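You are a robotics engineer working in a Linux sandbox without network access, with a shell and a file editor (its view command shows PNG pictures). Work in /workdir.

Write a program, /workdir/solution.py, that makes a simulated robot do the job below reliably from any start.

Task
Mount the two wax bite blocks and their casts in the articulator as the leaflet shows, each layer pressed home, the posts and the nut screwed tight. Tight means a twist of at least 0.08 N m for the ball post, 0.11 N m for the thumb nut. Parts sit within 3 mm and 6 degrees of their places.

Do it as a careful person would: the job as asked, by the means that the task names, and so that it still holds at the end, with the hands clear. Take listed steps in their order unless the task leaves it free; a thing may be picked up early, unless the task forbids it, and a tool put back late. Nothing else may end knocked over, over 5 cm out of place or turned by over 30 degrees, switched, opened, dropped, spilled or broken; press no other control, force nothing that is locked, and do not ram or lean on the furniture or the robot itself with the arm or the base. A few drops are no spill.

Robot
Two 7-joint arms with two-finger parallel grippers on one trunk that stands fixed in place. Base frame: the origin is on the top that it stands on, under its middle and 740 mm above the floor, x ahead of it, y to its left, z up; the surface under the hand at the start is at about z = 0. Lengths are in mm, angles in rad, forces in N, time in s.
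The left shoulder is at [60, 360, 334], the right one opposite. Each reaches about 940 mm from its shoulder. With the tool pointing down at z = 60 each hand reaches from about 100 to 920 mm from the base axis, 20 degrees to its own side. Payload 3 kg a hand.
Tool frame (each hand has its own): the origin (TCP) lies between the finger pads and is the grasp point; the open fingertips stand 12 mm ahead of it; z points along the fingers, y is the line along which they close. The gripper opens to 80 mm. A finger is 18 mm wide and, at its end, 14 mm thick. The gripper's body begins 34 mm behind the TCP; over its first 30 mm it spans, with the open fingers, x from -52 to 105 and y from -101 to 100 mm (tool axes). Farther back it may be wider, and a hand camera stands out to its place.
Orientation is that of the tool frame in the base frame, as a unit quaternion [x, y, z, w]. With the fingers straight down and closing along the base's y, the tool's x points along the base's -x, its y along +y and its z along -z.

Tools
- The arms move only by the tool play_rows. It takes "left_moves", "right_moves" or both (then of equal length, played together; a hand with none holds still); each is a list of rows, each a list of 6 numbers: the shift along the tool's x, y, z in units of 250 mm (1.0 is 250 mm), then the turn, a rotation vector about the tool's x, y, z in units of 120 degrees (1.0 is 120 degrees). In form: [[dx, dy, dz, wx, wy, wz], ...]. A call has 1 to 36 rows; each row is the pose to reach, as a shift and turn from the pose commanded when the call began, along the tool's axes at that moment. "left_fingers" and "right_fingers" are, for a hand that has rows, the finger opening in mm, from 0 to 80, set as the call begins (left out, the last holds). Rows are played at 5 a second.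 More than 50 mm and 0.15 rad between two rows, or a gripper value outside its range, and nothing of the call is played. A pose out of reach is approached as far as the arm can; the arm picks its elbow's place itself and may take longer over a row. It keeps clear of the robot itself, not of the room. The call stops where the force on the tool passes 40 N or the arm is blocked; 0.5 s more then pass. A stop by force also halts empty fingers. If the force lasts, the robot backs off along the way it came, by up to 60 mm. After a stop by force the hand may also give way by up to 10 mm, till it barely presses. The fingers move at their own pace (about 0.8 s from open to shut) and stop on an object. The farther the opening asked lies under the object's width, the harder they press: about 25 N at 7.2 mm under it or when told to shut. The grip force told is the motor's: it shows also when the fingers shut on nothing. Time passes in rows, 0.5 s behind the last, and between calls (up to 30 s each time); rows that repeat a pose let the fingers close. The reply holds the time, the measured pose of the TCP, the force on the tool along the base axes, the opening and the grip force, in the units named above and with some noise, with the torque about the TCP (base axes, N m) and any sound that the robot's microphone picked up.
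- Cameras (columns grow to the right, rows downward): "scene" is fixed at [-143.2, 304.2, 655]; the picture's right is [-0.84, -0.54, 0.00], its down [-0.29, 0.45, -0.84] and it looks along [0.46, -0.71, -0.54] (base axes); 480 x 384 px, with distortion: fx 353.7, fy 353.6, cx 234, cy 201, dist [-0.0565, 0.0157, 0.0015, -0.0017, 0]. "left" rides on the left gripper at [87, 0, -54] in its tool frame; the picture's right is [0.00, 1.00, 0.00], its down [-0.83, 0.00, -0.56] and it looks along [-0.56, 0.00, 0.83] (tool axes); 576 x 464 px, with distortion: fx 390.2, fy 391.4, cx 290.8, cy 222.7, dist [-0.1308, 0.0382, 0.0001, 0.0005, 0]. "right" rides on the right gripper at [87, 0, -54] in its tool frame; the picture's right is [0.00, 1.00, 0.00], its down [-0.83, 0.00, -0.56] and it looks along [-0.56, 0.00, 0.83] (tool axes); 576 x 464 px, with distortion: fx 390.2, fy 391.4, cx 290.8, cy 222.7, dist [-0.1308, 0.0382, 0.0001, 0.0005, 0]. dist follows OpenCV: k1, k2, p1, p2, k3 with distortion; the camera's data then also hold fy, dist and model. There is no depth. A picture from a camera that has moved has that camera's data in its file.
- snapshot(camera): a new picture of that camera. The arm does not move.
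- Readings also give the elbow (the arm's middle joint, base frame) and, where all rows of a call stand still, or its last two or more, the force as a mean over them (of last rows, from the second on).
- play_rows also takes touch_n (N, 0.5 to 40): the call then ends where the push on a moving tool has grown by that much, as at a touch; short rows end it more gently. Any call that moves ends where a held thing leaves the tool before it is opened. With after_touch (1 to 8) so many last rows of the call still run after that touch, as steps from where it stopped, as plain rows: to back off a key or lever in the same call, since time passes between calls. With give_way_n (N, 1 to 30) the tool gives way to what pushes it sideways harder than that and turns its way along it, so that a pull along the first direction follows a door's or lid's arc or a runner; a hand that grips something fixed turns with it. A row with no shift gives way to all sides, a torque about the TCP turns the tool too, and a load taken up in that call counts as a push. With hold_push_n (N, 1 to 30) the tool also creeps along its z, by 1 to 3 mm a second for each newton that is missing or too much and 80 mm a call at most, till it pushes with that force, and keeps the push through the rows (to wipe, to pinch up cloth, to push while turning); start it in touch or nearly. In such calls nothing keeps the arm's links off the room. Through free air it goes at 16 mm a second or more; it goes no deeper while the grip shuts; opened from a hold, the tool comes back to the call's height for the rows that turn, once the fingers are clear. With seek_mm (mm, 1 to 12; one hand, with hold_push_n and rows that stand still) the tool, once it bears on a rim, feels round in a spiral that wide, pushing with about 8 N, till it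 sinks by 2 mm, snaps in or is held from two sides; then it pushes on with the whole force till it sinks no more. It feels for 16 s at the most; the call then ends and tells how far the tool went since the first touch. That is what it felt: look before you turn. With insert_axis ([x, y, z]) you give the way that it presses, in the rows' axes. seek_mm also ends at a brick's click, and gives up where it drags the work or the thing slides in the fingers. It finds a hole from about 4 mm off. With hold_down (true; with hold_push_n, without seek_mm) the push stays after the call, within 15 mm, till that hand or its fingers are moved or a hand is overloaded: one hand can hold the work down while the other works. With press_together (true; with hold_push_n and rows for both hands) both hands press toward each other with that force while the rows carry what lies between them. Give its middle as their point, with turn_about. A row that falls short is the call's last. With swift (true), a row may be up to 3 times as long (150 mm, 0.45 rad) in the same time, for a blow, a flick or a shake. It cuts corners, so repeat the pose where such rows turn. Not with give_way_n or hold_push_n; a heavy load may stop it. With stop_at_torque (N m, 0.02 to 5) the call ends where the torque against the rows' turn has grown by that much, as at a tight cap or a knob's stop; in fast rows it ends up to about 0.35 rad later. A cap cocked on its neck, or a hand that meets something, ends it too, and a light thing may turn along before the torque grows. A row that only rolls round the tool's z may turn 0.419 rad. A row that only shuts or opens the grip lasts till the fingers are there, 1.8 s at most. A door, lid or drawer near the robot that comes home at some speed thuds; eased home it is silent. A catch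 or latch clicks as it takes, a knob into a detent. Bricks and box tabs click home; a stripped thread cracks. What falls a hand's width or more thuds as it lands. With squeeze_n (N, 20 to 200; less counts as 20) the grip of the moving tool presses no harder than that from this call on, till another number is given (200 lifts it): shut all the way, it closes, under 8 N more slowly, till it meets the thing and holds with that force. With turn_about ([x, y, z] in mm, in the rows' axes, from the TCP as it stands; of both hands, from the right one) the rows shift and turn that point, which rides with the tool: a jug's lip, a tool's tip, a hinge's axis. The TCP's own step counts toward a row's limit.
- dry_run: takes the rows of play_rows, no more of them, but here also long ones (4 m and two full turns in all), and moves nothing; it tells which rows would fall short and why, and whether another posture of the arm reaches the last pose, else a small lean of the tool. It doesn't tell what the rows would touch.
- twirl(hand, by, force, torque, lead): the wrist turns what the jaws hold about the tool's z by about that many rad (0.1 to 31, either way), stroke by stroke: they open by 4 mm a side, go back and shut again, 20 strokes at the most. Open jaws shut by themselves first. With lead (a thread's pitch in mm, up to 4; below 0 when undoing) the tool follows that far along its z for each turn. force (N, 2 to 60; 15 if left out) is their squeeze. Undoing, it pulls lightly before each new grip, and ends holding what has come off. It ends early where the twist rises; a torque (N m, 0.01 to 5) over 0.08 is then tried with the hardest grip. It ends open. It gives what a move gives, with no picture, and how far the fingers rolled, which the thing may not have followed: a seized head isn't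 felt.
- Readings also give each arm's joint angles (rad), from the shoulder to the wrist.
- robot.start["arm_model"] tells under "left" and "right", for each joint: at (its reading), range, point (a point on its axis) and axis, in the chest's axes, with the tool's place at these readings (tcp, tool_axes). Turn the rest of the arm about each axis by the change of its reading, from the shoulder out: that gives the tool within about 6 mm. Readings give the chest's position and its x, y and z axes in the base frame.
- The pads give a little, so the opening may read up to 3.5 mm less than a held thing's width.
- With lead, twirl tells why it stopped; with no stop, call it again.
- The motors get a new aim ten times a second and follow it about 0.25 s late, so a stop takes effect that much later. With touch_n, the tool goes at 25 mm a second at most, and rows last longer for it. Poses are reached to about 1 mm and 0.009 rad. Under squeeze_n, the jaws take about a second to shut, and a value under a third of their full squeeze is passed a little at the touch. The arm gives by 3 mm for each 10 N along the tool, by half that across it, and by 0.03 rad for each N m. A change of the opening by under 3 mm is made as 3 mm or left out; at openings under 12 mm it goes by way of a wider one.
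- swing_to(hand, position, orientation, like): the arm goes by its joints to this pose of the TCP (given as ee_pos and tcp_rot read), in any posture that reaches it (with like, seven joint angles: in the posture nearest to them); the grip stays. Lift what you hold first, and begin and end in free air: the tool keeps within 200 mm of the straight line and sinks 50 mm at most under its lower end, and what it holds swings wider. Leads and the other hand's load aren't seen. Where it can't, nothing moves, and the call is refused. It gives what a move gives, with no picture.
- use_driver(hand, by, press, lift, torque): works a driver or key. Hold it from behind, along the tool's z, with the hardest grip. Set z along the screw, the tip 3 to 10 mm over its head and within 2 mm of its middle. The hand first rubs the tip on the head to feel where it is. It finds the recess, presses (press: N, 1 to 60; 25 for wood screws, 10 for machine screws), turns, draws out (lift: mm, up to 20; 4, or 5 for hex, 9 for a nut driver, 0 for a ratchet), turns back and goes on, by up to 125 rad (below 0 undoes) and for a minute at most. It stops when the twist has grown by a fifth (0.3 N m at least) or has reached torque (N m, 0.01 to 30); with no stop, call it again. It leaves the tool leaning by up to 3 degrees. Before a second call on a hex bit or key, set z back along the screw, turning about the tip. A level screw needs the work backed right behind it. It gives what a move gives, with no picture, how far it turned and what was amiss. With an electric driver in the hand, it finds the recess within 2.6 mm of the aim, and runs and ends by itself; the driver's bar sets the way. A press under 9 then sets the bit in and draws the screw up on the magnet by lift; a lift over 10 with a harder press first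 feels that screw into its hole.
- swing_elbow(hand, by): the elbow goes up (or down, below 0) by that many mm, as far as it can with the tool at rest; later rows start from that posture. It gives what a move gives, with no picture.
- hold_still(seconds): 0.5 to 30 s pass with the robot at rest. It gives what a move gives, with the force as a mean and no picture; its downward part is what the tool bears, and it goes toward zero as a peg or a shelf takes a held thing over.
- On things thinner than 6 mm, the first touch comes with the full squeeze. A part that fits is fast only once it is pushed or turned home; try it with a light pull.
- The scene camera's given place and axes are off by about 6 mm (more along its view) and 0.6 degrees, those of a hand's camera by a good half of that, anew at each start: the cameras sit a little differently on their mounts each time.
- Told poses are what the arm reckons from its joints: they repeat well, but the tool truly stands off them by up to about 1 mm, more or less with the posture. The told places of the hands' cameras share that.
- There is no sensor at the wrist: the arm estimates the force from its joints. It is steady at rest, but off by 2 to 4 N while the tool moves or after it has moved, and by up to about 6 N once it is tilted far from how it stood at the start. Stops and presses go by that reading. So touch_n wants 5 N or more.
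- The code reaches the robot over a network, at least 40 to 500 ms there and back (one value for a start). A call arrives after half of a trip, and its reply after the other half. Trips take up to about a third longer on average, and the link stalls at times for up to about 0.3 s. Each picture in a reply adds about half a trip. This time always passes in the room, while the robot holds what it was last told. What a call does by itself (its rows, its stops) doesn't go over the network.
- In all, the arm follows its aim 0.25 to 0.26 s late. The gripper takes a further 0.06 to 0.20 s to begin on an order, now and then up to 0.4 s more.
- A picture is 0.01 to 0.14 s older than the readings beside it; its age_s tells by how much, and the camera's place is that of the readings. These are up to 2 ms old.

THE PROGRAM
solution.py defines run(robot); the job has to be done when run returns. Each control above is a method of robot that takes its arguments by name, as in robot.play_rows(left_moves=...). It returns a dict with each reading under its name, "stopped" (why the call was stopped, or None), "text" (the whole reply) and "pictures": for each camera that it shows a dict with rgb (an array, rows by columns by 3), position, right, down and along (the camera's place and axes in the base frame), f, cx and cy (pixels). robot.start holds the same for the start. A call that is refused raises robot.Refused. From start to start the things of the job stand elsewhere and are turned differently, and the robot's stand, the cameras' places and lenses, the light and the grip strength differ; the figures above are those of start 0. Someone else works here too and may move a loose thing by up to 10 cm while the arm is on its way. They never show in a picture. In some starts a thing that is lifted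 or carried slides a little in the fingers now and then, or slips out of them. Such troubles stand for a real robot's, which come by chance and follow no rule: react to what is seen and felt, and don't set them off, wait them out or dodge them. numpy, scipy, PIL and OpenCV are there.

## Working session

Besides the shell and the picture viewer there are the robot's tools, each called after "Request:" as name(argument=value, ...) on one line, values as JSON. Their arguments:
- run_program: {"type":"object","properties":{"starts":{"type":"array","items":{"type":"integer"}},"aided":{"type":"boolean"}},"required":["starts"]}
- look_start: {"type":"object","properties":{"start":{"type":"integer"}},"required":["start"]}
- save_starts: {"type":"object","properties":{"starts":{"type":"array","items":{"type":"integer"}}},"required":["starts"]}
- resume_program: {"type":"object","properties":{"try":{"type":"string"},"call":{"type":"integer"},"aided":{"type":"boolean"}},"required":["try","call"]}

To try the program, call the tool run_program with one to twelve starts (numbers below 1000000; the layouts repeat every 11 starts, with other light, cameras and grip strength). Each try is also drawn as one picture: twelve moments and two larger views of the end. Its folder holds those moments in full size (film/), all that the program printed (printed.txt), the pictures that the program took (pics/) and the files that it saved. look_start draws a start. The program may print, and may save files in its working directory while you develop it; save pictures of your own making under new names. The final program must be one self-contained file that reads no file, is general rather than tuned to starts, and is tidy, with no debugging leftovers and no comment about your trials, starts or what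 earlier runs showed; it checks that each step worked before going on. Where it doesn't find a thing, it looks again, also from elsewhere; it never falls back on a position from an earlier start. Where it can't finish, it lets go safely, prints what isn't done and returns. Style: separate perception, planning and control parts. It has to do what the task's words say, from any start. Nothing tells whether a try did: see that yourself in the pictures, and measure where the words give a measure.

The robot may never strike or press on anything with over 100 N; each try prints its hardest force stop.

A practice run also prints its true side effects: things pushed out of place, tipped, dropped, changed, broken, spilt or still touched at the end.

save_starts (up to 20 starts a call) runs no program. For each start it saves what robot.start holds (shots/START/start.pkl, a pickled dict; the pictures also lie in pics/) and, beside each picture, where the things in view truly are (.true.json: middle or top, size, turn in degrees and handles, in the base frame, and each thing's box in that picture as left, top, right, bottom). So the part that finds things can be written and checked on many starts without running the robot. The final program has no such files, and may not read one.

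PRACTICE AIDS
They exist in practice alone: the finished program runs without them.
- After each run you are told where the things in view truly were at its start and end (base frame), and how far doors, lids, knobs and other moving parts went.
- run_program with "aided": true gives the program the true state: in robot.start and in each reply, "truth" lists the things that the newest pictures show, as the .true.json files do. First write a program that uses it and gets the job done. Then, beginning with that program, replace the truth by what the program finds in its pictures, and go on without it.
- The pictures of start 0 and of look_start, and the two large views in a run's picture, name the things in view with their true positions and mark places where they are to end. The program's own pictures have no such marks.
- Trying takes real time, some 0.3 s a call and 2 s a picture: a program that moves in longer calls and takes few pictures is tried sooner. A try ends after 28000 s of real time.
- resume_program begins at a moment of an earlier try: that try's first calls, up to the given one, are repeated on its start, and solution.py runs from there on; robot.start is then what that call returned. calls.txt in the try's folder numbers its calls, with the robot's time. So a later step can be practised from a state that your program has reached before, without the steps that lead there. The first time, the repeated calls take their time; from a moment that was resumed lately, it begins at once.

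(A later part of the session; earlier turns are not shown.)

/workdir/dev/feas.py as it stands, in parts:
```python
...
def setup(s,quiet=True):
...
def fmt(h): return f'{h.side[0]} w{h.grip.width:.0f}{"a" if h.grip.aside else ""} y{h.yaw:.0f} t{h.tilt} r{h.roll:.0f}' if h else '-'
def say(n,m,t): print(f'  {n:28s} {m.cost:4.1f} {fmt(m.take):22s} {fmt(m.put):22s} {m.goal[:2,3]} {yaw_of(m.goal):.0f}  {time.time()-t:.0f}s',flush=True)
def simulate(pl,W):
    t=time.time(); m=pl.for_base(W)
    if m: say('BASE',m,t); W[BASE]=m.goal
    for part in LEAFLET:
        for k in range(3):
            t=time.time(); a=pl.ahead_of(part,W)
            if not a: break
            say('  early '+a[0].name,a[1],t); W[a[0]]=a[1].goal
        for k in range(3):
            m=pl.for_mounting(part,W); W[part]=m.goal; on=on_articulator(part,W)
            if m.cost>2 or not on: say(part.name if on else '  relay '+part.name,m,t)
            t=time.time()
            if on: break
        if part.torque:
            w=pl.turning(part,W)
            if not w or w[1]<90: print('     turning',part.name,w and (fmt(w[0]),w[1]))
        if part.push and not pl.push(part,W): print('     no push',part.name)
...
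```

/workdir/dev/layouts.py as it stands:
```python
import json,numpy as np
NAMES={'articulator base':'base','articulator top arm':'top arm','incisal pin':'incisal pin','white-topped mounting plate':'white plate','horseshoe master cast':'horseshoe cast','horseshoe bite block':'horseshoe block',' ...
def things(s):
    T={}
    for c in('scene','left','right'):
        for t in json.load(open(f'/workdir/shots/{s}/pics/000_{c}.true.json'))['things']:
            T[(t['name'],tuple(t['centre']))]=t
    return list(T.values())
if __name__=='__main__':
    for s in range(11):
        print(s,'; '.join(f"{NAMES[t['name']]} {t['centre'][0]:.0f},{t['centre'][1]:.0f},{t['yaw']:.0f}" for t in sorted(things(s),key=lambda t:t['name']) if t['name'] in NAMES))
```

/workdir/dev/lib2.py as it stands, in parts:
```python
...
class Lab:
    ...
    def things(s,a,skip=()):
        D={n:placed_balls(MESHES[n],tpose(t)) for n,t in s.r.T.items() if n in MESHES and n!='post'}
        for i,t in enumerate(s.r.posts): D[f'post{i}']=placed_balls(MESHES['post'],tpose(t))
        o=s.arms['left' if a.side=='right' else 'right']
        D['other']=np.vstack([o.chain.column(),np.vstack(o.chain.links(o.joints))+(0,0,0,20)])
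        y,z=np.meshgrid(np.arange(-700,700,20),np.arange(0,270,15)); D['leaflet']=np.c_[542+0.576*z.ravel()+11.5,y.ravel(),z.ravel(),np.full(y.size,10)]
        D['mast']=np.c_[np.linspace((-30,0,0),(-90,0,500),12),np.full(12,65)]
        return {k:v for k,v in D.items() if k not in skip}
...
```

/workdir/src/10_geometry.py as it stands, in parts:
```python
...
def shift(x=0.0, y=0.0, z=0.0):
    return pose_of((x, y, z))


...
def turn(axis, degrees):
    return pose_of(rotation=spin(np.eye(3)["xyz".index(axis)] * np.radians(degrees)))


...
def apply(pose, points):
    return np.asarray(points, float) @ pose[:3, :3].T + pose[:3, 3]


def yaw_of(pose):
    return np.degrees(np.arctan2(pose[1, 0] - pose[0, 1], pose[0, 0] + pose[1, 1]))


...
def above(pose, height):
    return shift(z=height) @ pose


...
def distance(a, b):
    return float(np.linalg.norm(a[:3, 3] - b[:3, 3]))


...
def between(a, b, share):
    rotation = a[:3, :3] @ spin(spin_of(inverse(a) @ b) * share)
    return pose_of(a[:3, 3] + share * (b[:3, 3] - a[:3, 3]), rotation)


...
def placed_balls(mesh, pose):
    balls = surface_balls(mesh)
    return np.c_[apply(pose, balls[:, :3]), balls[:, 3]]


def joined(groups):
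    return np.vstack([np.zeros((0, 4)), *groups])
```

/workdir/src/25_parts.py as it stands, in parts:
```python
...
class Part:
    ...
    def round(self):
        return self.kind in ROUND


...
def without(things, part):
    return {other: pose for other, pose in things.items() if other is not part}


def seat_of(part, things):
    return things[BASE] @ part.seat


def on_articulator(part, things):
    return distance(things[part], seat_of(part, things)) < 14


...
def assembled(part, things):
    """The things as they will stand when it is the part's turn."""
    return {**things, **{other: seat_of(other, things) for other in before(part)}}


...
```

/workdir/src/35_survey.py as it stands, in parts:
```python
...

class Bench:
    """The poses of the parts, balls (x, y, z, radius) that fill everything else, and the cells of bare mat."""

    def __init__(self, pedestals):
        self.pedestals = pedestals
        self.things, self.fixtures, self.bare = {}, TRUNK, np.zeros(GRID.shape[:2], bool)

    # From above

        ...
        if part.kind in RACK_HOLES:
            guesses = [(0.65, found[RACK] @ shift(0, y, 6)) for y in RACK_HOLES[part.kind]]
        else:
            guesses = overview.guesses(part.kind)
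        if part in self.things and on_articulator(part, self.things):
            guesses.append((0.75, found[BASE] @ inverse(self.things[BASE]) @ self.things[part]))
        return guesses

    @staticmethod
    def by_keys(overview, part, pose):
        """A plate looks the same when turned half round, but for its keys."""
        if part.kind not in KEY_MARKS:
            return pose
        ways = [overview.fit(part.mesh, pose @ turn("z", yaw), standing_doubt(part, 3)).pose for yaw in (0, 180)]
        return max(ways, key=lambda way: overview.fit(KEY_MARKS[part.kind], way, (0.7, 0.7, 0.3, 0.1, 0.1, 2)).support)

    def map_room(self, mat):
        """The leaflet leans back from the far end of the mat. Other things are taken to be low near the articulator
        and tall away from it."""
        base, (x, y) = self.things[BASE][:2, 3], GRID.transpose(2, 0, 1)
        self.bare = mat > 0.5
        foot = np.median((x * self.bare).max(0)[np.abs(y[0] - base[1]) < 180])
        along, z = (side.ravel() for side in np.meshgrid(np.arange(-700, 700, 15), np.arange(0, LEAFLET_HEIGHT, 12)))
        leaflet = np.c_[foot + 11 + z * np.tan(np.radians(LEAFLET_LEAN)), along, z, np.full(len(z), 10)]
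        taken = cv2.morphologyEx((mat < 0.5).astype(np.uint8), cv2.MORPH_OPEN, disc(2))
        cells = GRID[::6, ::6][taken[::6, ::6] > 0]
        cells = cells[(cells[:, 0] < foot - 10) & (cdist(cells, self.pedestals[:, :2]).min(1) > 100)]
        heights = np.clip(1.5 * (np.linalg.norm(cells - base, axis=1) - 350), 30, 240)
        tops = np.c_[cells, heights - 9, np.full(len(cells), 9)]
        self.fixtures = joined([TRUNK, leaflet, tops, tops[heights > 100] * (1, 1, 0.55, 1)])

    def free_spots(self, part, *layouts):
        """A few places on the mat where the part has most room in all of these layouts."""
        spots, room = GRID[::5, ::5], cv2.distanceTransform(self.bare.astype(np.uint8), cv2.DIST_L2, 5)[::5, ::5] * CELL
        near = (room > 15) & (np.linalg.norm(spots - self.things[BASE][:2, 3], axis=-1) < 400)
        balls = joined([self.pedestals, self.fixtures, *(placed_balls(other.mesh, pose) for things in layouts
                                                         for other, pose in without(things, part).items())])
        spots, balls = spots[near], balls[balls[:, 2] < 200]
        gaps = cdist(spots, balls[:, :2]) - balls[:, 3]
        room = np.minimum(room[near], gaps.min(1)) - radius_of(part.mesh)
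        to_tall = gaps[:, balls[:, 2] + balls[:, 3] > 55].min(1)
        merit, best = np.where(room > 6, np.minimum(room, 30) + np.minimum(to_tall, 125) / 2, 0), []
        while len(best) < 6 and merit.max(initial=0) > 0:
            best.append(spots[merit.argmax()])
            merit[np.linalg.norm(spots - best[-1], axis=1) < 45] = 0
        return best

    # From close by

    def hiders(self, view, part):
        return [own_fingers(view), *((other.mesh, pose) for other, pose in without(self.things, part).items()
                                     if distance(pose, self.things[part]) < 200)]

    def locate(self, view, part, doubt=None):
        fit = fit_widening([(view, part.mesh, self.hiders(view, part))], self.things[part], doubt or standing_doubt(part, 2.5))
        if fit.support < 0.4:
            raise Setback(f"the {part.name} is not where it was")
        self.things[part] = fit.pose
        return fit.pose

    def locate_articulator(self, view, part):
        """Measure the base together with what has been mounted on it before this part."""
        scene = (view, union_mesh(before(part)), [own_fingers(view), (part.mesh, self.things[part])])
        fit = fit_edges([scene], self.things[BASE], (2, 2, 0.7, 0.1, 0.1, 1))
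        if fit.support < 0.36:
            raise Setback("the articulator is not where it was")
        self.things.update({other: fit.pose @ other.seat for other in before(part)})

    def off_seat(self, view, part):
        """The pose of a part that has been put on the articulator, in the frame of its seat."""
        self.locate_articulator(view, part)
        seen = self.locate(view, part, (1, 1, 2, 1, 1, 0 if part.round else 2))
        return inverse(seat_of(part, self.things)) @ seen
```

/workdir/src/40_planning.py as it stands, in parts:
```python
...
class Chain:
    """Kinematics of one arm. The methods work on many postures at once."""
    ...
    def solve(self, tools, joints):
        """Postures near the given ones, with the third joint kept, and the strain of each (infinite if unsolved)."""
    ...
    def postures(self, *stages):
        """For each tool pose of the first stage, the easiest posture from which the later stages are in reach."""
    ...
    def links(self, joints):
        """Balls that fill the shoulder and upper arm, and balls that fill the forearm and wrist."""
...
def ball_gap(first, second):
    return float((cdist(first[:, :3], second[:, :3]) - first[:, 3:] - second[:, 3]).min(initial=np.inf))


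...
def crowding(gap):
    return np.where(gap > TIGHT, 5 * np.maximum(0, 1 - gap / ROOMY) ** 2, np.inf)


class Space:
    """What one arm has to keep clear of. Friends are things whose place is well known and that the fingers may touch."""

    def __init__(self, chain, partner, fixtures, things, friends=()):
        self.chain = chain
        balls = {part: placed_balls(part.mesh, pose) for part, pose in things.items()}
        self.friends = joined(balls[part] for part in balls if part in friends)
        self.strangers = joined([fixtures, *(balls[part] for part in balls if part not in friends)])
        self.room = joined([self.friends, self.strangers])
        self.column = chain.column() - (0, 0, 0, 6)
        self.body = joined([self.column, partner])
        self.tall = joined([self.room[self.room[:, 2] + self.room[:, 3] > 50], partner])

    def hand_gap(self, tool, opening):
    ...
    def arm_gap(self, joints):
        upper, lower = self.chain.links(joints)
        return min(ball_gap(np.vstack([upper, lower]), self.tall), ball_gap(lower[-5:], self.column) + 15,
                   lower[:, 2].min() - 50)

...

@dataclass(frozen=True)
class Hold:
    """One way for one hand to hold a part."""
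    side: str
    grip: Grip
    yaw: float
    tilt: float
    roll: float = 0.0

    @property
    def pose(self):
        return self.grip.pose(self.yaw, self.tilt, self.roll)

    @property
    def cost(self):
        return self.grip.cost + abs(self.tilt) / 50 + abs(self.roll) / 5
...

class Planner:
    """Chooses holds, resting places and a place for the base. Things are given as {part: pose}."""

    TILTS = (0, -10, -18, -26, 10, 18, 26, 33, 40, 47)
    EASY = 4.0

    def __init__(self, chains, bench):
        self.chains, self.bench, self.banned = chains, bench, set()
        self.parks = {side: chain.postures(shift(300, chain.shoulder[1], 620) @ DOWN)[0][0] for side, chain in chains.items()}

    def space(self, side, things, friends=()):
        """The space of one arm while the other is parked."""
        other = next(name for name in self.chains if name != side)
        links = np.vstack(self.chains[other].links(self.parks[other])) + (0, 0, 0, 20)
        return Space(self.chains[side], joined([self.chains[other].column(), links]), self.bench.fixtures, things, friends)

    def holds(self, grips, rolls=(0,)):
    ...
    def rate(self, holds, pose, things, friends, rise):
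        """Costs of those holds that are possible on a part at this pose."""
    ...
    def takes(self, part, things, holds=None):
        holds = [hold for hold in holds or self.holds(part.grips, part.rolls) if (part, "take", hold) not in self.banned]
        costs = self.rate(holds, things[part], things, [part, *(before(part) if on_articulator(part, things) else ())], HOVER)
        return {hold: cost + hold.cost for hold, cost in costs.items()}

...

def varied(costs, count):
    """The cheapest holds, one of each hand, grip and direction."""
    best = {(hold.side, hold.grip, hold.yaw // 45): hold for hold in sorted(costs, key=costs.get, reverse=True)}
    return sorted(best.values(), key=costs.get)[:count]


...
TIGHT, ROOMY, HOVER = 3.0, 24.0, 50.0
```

View /tmp/a.png

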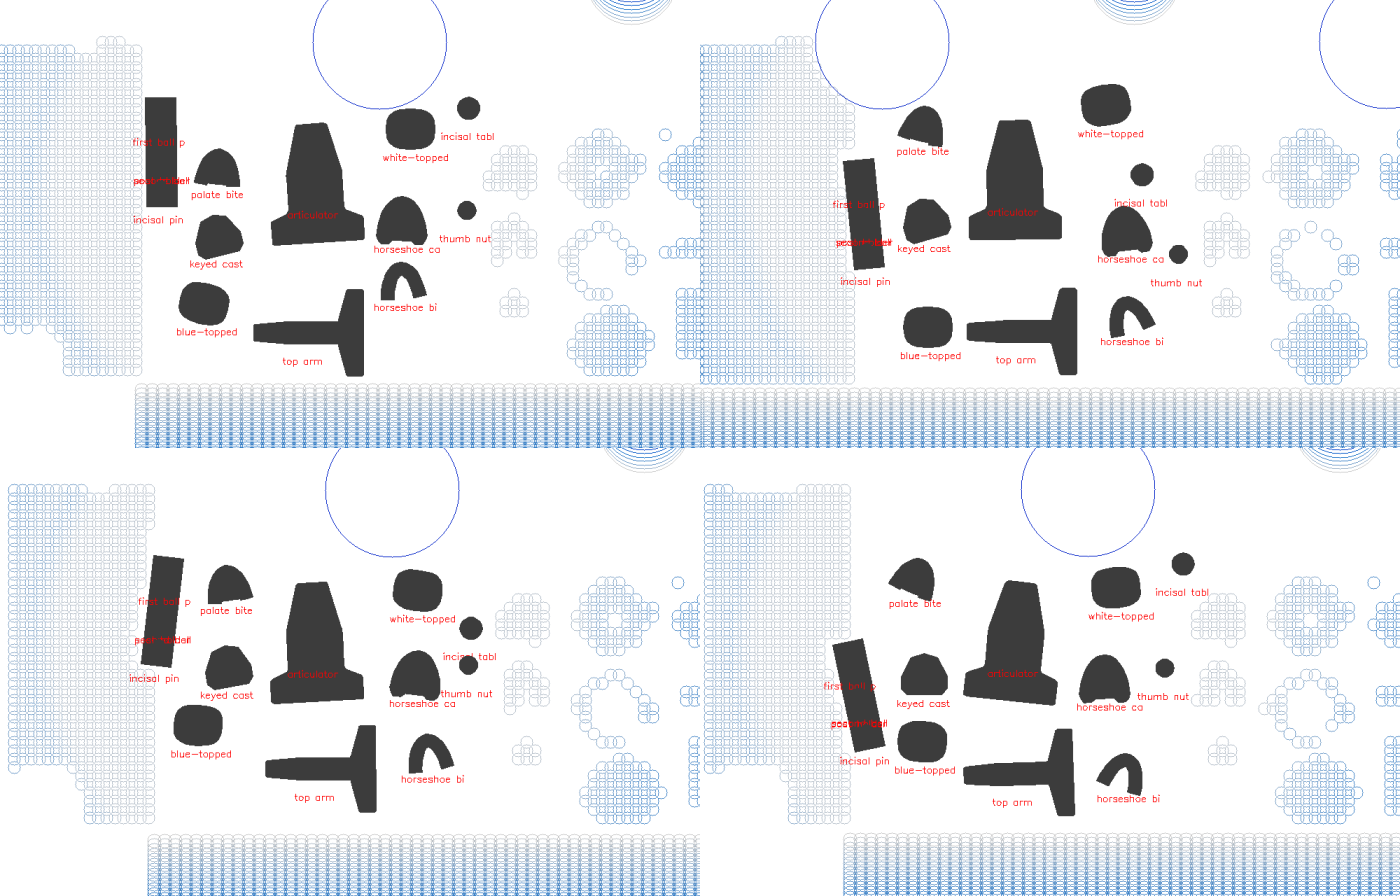

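```bash
cd /workdir; cat > /tmp/r.py <<'E'
import sys; sys.path.insert(0,'/workdir/dev')
from feas import *
pl,W=setup(15); c=pl.chains['right']; print(c.limits.round(2).tolist()); print(c.points, c.tool[:3,3])
for sw in [(0.0,),(0.,.5,-.5,1,-1),(1.5,-1.5)]:
  Chain.SWIVELS=sw
  for z in (10,60,100,145,170,200):
    r=np.arange(150,960,5); T=np.array([shift(60+x*np.cos(-.4),-360+x*np.sin(-.4),z)@DOWN for x in r]); J,S=c.postures(T); ok=np.isfinite(S)
    if ok.any(): print(sw,z,r[ok].min(),r[ok].max(),J[ok][0].round(2).tolist(),'easy',r[S<1.5].min(initial=999),r[S<1.5].max(initial=0))
for s in (11,15,19):
    pl,W=setup(s); B=W[BASE]
    for n,p in(('nut',(0,0,0)),('p1',(50,64,0)),('p2',(-50,64,0)),('peg',(0,-68,0))):
        q=apply(B,p); print(s,n,q,[round(float(np.linalg.norm(q[:2]-ch.shoulder[:2]))) for ch in pl.chains.values()])
E
python /tmp/r.py
```

```text
[[-2.86, 2.86], [-1.73, 1.73], [-2.86, 2.86], [0.1, 3.04], [-2.86, 2.86], [-0.58, 3.12], [-3.65, 2.08]]
[[  60.  -360.   333.8]
 [  60.  -360.   333.8]
 [  55.4 -242.3  627.1]
 [  57.1 -318.8  657.8]
 [  67.  -691.8  535.2]
 [  67.  -691.8  535.2]
 [  69.5 -779.7  428.2]] [  69.5 -779.7  328.2]
(0.0,) 10 275 795 [-0.4, 0.31, 0.0, 3.01, 0.0, -0.18, -0.4] easy 290 795
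(0.0,) 60 300 800 [-0.4, 0.06, 0.0, 3.01, 0.0, 0.07, -0.4] easy 310 800
(0.0,) 100 310 805 [-0.4, -0.12, 0.0, 3.0, 0.0, 0.26, -0.4] easy 320 800
(0.0,) 145 310 805 [-0.4, -0.32, 0.0, 3.01, 0.0, 0.46, -0.4] easy 320 805
(0.0,) 170 305 805 [-0.4, -0.44, 0.0, 3.01, 0.0, 0.57, -0.4] easy 320 800
(0.0,) 200 295 800 [-0.4, -0.59, 0.0, 3.02, 0.0, 0.72, -0.4] easy 310 800
(0.0, 0.5, -0.5, 1, -1) 10 255 795 [-0.08, 0.36, -0.5, 3.01, -0.74, -0.25, 0.17] easy 270 795
(0.0, 0.5, -0.5, 1, -1) 60 280 800 [-1.69, 0.14, 1.0, 2.99, -0.97, 0.14, 0.28] easy 310 800
(0.0, 0.5, -0.5, 1, -1) 100 295 805 [-1.19, -0.23, 1.0, 3.01, 0.66, 0.32, -0.84] easy 320 800
(0.0, 0.5, -0.5, 1, -1) 145 290 805 [-1.15, -0.58, 1.0, 3.01, 0.85, 0.66, -0.96] easy 320 805
(0.0, 0.5, -0.5, 1, -1) 170 285 805 [-1.15, -0.77, 1.0, 3.01, 0.9, 0.85, -1.0] easy 320 800
(0.0, 0.5, -0.5, 1, -1) 200 270 800 [-1.18, -1.05, 1.0, 3.01, 0.94, 1.12, -1.06] easy 310 800
(1.5, -1.5) 60 590 800 [0.8, 1.71, -1.5, 1.95, 1.72, 1.55, -1.15] easy 999 0
(1.5, -1.5) 100 265 805 [-1.43, -0.81, 1.5, 3.02, 1.38, 0.82, -1.26] easy 999 0
(1.5, -1.5) 145 265 805 [0.61, -1.63, -1.5, 3.01, -1.51, 1.63, 0.48] easy 999 0
(1.5, -1.5) 170 420 800 [1.02, -0.71, -1.5, 2.58, -0.97, 0.91, 0.28] easy 999 0
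(1.5, -1.5) 200 460 800 [1.09, -0.56, -1.5, 2.46, -0.75, 0.88, 0.14] easy 999 0
11 nut [ 266.9 -452.3    0.6] [838, 226]
11 p1 [ 334.1 -497.8    0.6] [901, 307]
11 p2 [ 327.4 -398.1    0.7] [804, 270]
11 peg [ 199.1 -456.8    0.6] [829, 169]
15 nut [ 282.2 -470.2    0.5] [860, 248]
15 p1 [ 348.7 -516.9    0.5] [923, 329]
15 p2 [ 343.5 -417.     0.5] [827, 289]
15 peg [ 214.3 -473.7    0.4] [848, 192]
19 nut [ 281.3 -464.2    0.4] [854, 245]
19 p1 [ 339.9 -520.4    0.4] [924, 323]
19 p2 [ 350.  -420.9    0.3] [833, 296]
19 peg [ 213.6 -457.3    0.4] [832, 182]
```

```bash
cd /workdir; cat > /tmp/r.py <<'E'
import sys; sys.path.insert(0,'/workdir/dev')
from feas import *
pl,W=setup(15); c=pl.chains['right']; rng=np.random.default_rng(0)
np.set_printoptions(precision=2)
for z in (20,95,145,195):
  for r in (170,200,226,248,270,290):
    T=shift(60+r*np.cos(-.4),-360+r*np.sin(-.4),z)@DOWN
    J=rng.uniform(c.limits[:,0],c.limits[:,1],(1500,7)); J[:,6]=0; J[:,3]=2.6
    lim=c.limits.copy(); c.limits[6]=(-20,20)
    for _ in range(3): J,S=c.solve(np.tile(T,(len(J),1,1)),J)
    ok=np.isfinite(S); sl=np.minimum(J-c.limits[:,0],c.limits[:,1]-J)[:,:6].min(1); c.limits[:]=lim
    ok&=(np.abs(J[:,2])<1.6)&(np.abs(J[:,0]+.4)<1.7)
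    if ok.any(): i=np.flatnonzero(ok)[sl[ok].argmax()]; print(z,r,ok.sum(),'slack %.2f'%sl[i],J[i,:6])
    else: print(z,r,'-')
E
python /tmp/r.py
```

```text
20 170 52 slack 0.17 [-0.67  0.29  0.03  2.87 -2.69  0.02]
20 200 82 slack 0.23 [-0.55  0.32 -0.06  2.79 -2.64 -0.04]
20 226 121 slack 0.29 [-0.32  0.34  0.16  2.75  2.43 -0.08]
20 248 207 slack 0.37 [-0.37  0.37 -0.24  2.67 -2.46 -0.14]
20 270 304 slack 0.39 [-0.26  0.41 -0.34  2.62 -2.35 -0.19]
20 290 350 slack 0.34 [-0.59  0.45  0.36  2.54  2.44 -0.24]
95 170 1 slack 0.06 [ 1.02 -0.09 -1.28  2.91  2.8  -0.27]
95 200 7 slack 0.20 [ 0.84  0.15 -1.42  2.84 -2.64 -0.32]
95 226 11 slack 0.23 [-1.39  0.19  1.15  2.76  2.63 -0.35]
95 248 6 slack 0.20 [ 0.41  0.21 -0.96  2.68 -2.65 -0.37]
95 270 43 slack 0.17 [-1.09  0.25  0.82  2.61  2.67 -0.4 ]
95 290 121 slack 0.15 [ 0.17  0.27 -0.69  2.54 -2.71 -0.42]
145 170 17 slack 0.09 [ 0.43 -0.3  -0.65  2.92  2.75 -0.49]
145 200 26 slack 0.08 [-1.42 -0.23  0.87  2.83 -2.77 -0.49]
145 226 8 slack 0.07 [ 0.87 -0.18 -1.14  2.74  2.79 -0.5 ]
145 248 2 slack 0.05 [-1.97 -0.19  1.45  2.67 -2.76 -0.52]
145 270 42 slack 0.04 [-1.44 -1.65  1.51  3.    1.52  1.66]
145 290 156 slack 0.10 [ 0.71 -1.61 -1.5   2.93 -1.51  1.62]
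195 170 -
195 200 -
195 226 -
195 248 -
195 270 76 slack 0.07 [ 0.67 -1.66 -1.29  2.96 -1.31  1.7 ]
195 290 266 slack 0.13 [ 0.72 -1.55 -1.29  2.91 -1.3   1.62]
```

```bash
cd /workdir; python - <<'E'
p='src/35_survey.py'; s=open(p).read()
i=s.index('    def free_spots'); j=s.index('    # From close by')
s=s[:i]+'''    def free_spots(self, part, *layouts):
        """Poses on the mat in which the part has most room in all of these layouts, the best first."""
        balls = joined([self.pedestals, self.fixtures, *(placed_balls(other.mesh, pose) for things in layouts
                                                         for other, pose in without(things, part).items())])
        balls = balls[balls[:, 2] < 200]
        to_any, to_tall = room_map(self.bare, balls), room_map(np.ones_like(self.bare), balls[balls[:, 2] + balls[:, 3] > 55])
        spots = GRID[::5, ::5][to_any[::5, ::5] > 10]
        spots, found = spots[np.linalg.norm(spots - self.things[BASE][:2, 3], axis=1) < 400], []
        for yaw in (0,) if part.round else yaw_of(self.things[part]) + np.arange(0, 360, 45):
            room = in_map(to_any, spots[:, None] + placed_balls(part.mesh, turn("z", yaw))[:, :2]).min(1)
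            merit = np.where(room > 8, np.minimum(room, 30) + np.minimum(in_map(to_tall, spots), 125) / 2, 0)
            for rank in range(6):
                if merit.max(initial=0) > 0:
                    spot = spots[merit.argmax()]
                    found.append((rank, -merit.max(), shift(*spot) @ turn("z", yaw)))
                    merit[np.linalg.norm(spots - spot, axis=1) < 45] = 0
        return [pose for *_, pose in sorted(found, key=lambda item: item[:2])]

'''+s[j:]
s=s.replace('''class Bench:''','''def room_map(free, balls):
    """For each cell of the grid, how far it is to a cell that is not free or lies under a ball."""
    free = free.astype(np.uint8)
    for row, column, radius in np.rint(np.c_[balls[:, :2] - GRID[0, 0], balls[:, 3] + 1] / CELL).astype(int).tolist():
        cv2.circle(free, (column, row), radius, 0, -1)
    return cv2.distanceTransform(free, cv2.DIST_L2, 5) * CELL


def in_map(cells, points):
    index = np.clip(np.rint((points - GRID[0, 0]) / CELL).astype(int), 0, np.subtract(cells.shape, 1))
    return cells[index[..., 0], index[..., 1]]


class Bench:''')
open(p,'w').write(s)

p='src/40_planning.py'; s=open(p).read()
s=s.replace('''    def __init__(self, chain, partner, fixtures, things, friends=()):''','''    def __init__(self, chain, partner, partner_joints, fixtures, things, friends=()):''')
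s=s.replace('''        self.column = chain.column() - (0, 0, 0, 6)
        self.body = joined([self.column, partner])
        self.tall = joined([self.room[self.room[:, 2] + self.room[:, 3] > 50], partner])
''','''        other_arm = joined(partner.links(partner_joints)) + (0, 0, 0, 20)
        self.columns = joined([chain.column() - (0, 0, 0, 6), partner.column()])
        self.body = joined([self.columns, other_arm])
        self.tall = joined([self.room[self.room[:, 2] + self.room[:, 3] > 50], other_arm])
''').replace('ball_gap(lower[-5:], self.column) + 15','ball_gap(lower[-5:], self.columns) + 15')
s=s.replace('''        links = np.vstack(self.chains[other].links(self.parks[other])) + (0, 0, 0, 20)
        return Space(self.chains[side], joined([self.chains[other].column(), links]), self.bench.fixtures, things, friends)
''','''        return Space(self.chains[side], self.chains[other], self.parks[other], self.bench.fixtures, things, friends)
''')
s=s.replace("TILTS = (0, -10, -18, -26, 10, 18, 26, 33, 40, 47)","TILTS = (0, -7, -14, -20, -26, 10, 18, 26, 33, 40, 47)")
i=s.index('@dataclass\nclass Move'); j=s.index('class Planner')
s=s[:i]+'''@dataclass
class Move:
    """Take a part in one hold and bring it to the goal in the other; they differ in yaw only for round parts."""
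    part: Part
    cost: float = np.inf
    take: Hold = None
    put: Hold = None
    goal: np.ndarray = None


def cheapest(part, moves):
    return min(moves, key=lambda move: move.cost, default=Move(part))


'''+s[j:]
i=s.index('    @staticmethod\n    def pair'); j=s.index('def varied')
s=s[:i]+'''    @staticmethod
    def pair(part, takes, puts, goal):
        """The cheapest move that these takes and puts allow."""
        def key(hold):
            return replace(hold, yaw=0) if part.round else hold
        best = {key(hold): hold for hold in sorted(puts, key=puts.get, reverse=True)}
        return cheapest(part, (Move(part, cost + puts[best[key(hold)]], hold, best[key(hold)], goal)
                               for hold, cost in takes.items() if key(hold) in best))

    def relay(self, part, things, later):
        """A move to a free spot from where the part is easy to mount when the things stand as they will later."""
        takes, puts, best = self.takes(part, things), self.puts(part, later), Move(part)
        if not takes or not puts or part.kind in RACK_HOLES:
            return best
        firsts, seconds = varied(takes, 5), varied({hold: cost + hold.cost for hold, cost in puts.items()}, 5)
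        least = takes[firsts[0]]
        if part.round:
            firsts, seconds = ([replace(hold, yaw=(hold.yaw + step) % 360) for hold in holds for step in range(0, 360, 60)]
                               for holds in (firsts, seconds))
        for tried, spot in enumerate(self.bench.free_spots(part, things, later)):
            onward = self.pair(part, self.takes(part, {**later, part: spot}, seconds), puts, spot).cost
            if onward + least < best.cost:
                move = self.pair(part, takes, self.rate(firsts, spot, {**things, part: spot}, [part], HOVER), spot)
                best = cheapest(part, [best, replace(move, cost=move.cost + onward)])
            if best.cost < least + 0.5 + tried / 8:
                break
        return best

    def unblock(self, part, things):
        """A move that takes away a loose neighbour which keeps the hand from the part."""
        neighbours = [other for other in LEAFLET[LEAFLET.index(part) + 1:] if distance(things[other], things[part]) < 170]
        for other in sorted(neighbours, key=lambda other: distance(things[other], things[part])):
            if self.takes(part, without(things, other)):
                move = self.relay(other, things, assembled(other, things))
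                if move.take:
                    return move
        return Move(part)

    def set_free(self, part, things):
        """A move that takes away a later part which mounting this one would shut in."""
        after = {**things, part: seat_of(part, things)}
        for other in LEAFLET[LEAFLET.index(part) + 1:]:
            if other.round or distance(things[other], things[BASE]) > 200:
                continue
            then = min(self.takes(other, after).values(), default=np.inf)
            if then > self.EASY - 1 and min(self.takes(other, things).values(), default=np.inf) < then - 1:
                move = self.relay(other, things, assembled(other, things))
                if move.take:
                    return move
        return Move(part)

    def towards_mounting(self, part, things):
        """The next move: of the part to its seat, or of any part to a spot where that makes things easier."""
        early = self.set_free(part, things)
        if early.take:
            return early
        move = self.pair(part, self.takes(part, things), self.puts(part, things), seat_of(part, things))
        if move.cost > self.EASY:
            detour = self.relay(part, things, things)
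            move = detour if detour.cost + 1.0 < move.cost else move
        return move if move.take else self.unblock(part, things)

    def screwing_strain(self, bases):
        """For each pose of the base, how hard it is to hold its screws from straight above."""
        tools = np.array([[[base @ part.seat @ part.grips[0].pose(yaw, 0) for yaw in ALONG]
                           for part in LEAFLET if part.torque] for base in bases])
        strains = [chain.postures(above(tools, HOVER), tools)[1].reshape(tools.shape[:3]) for chain in self.chains.values()]
        return np.min(strains, (0, 3)).sum(1)

    def towards_room(self, things):
        """If the base stands too near an arm for screwing: a drag of it, or a move of what lies in the way of that."""
        base = things[BASE]
        if self.screwing_strain([base])[0] < 2:
            return Move(BASE)
        goals = [base @ shift(x, y) @ turn("z", yaw) for x in range(-30, 31, 10) for y in range(40, 141, 20) for yaw in (-10, 0, 10)]
        others = {part: placed_balls(part.mesh, pose) for part, pose in without(things, BASE).items()}
        fixtures, ways = self.bench.fixtures[np.linalg.norm(self.bench.fixtures[:, :3] - base[:3, 3], axis=1) < 330], []
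        for goal, strain in zip(goals, self.screwing_strain(goals)):
            swept = joined(placed_balls(BASE.mesh, between(base, goal, share))[::3] for share in (0.25, 0.5, 0.75, 1))
            if np.isfinite(strain) and ball_gap(swept, fixtures) > 50:
                gaps = {part: ball_gap(swept, balls) for part, balls in others.items()}
                tight = sum(2.0 if gap < 10 else float(crowding(gap)) for gap in gaps.values())
                ways.append((strain + tight + distance(base, goal) / 200, goal, [part for part in gaps if gaps[part] < 10]))
        for _, goal, blockers in sorted(ways, key=lambda way: way[0])[:8]:
            moved = {**things, BASE: goal}
            move = (self.relay(blockers[0], things, assembled(blockers[0], moved)) if blockers else
                    self.pair(BASE, self.takes(BASE, things), self.takes(BASE, moved), goal))
            if move.take:
                return move
        return Move(BASE)


'''+s[j:]
s=s.replace("holds or self.holds(part.grips, part.rolls)","holds or self.holds(part.grips, part.rolls)")
open(p,'w').write(s)

p='dev/feas.py'; s=open(p).read()
i=s.index('def say'); j=s.index("        if part.torque:")
s=s[:i]+'''def say(n,m,t): print(f'  {n:28s} {m.cost:4.1f} {fmt(m.take):22s} {fmt(m.put):22s}',*((m.goal[:2,3],round(yaw_of(m.goal))) if m.take else ()),f'{time.time()-t:.0f}s',flush=True)
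def simulate(pl,W):
    for k in range(4):
        t=time.time(); m=pl.towards_room(W)
        if not m.take: break
        say('ROOM '+m.part.name,m,t); W[m.part]=m.goal
    for part in LEAFLET:
        for k in range(4):
            t=time.time(); m=pl.towards_mounting(part,W); W[m.part]=m.goal if m.take else seat_of(part,W); on=on_articulator(part,W)
            if m.cost>2 or not on: say(part.name if on else '  relay '+m.part.name,m,t)
            if on: break
'''+s[j:]
s=s.replace("w[1]<90","w[1]<60")
open(p,'w').write(s)
E
export OMP_NUM_THREADS=1; (timeout 570 python dev/feas.py s 11 12 13 14 15 > /tmp/o1 2>&1 &) ; timeout 570 python dev/feas.py s 16 17 18 19 20 21 > /tmp/o2 2>&1; cat /tmp/o1 /tmp/o2
```

```text
== layout 0
  ROOM top arm                  3.3 r w32 y90 t0 r-7       r w32 y90 t0 r-7       [ 460. -290.] 0 3s
  ROOM articulator base         3.8 r w71 y90 t33 r0       r w71 y90 t33 r0       [ 407.9 -462.8] -96 2s
  white-topped plate            6.9 r w70 y90 t47 r0       r w70 y90 t47 r0       [ 407.9 -462.8] -96 14s
  palate bite block             3.2 r w51 y180 t33 r0      r w51 y180 t33 r0      [ 400.2 -462. ] -96 5s
     turning second ball post ('r w18 y180 t0 r0', 30)
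  incisal table                 3.6 l w32a y0 t33 r0       l w32a y210 t33 r0     [ 340.3 -455.5] -96 4s
== layout 1
  palate bite block             2.8 l w62 y270 t-14 r0     l w62 y270 t-14 r0     [ 249.2 -171.2] -93 4s
  top arm                       2.6 l w32 y270 t0 r7       l w32 y270 t0 r7       [ 257.  -171.7] -93 1s
== layout 2
    relay keyed cast            1.9 l w58 y0 t10 r0        l w58 y0 t10 r0        [160. -50.] -74 6s
  palate bite block             2.7 l w62 y270 t-26 r0     l w62 y270 t-26 r0     [ 254.3 -170.7] -89 3s
== layout 3
    relay palate bite block     4.3 l w51 y180 t40 r0      l w51 y180 t40 r0      [ 120. -140.] 170 3s
  keyed cast                    3.0 l w68 y305 t0 r0       l w68 y305 t0 r0       [ 307.1 -162.8] -96 3s
    relay top arm               2.6 l w32 y270 t0 r7       l w32 y270 t0 r7       [ 150. -140.] 0 1s
  incisal table                 2.5 r w32 y70 t40 r0       r w32 y210 t40 r0      [ 239.5 -156. ] -96 7s
== layout 4
  ROOM top arm                  0.1 r w32 y90 t0 r0        r w32 y90 t0 r0        [ 450. -230.] -90 3s
  ROOM articulator base         2.5 r w71 y90 t33 r0       r w71 y90 t33 r0       [ 403.1 -484. ] -77 2s
  white-topped plate            5.1 r w72 y120 t40 r0      r w72 y120 t40 r0      [ 403.1 -484. ] -77 11s
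  palate bite block             3.9 r w51 y180 t33 r0      r w51 y180 t33 r0      [ 395.5 -485.7] -77 4s
     turning second ball post ('r w18 y180 t0 r0', 30)
  incisal table                 3.8 r w32 y310 t47 r0      r w32 y300 t47 r0      [ 336.8 -499.2] -77 4s
== layout 5
  keyed cast                    2.1 l w58 y0 t10 r0        l w58 y0 t10 r0        [ 305.9 -150.3] -89 4s
  incisal table                 2.7 l w32a y130 t-20 r0    l w32a y90 t-20 r0     [ 237.9 -151.5] -89 7s
  top arm                       3.5 r w32 y90 t-7 r-7      r w32 y90 t-7 r-7      [ 305.9 -150.2] -89 1s
== layout 6
  keyed cast                    3.8 l w68 y-125 t-14 r-7   l w68 y-125 t-14 r-7   [ 291.1 -166.4] -91 5s
    relay top arm               2.4 l w32 y270 t0 r7       l w32 y270 t0 r7       [410.  10.] 135 2s
  incisal table                 2.6 l w32a y110 t-26 r0    l w32a y40 t-26 r0     [ 223.2 -165.4] -91 6s
== layout 7
  top arm                       2.2 l w32 y270 t10 r7      l w32 y270 t10 r7      [ 275.9 -152. ] -88 1s
== layout 8
  ROOM top arm                  1.2 r w32 y90 t0 r0        r w32 y90 t0 r0        [ 450. -230.] -88 2s
  ROOM articulator base         2.8 r w71 y90 t33 r0       r w71 y90 t33 r0       [ 400.7 -476.3] -86 2s
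  white-topped plate            4.3 r w70 y90 t47 r0       r w70 y90 t47 r0       [ 400.7 -476.3] -86 11s
     turning second ball post ('r w18 y10 t0 r0', 30)
  incisal table                 7.7 r w32 y90 t40 r0       r w32 y330 t40 r0      [ 332.8 -481.2] -86 8s
== layout 9
    relay top arm               0.3 l w32 y270 t0 r0       l w32 y270 t0 r0       [ 140. -100.] -1 2s
  incisal table                 3.2 r w32a y220 t47 r0     r w32a y210 t47 r0     [ 224.2 -151.3] -96 6s
== layout 10
    relay keyed cast            1.9 l w58 y0 t10 r0        l w58 y0 t10 r0        [140. -90.] -87 4s
  top arm                       2.9 l w32 y270 t0 r0       l w32 y270 t0 r0       [ 291.2 -172. ] -95 1s
```

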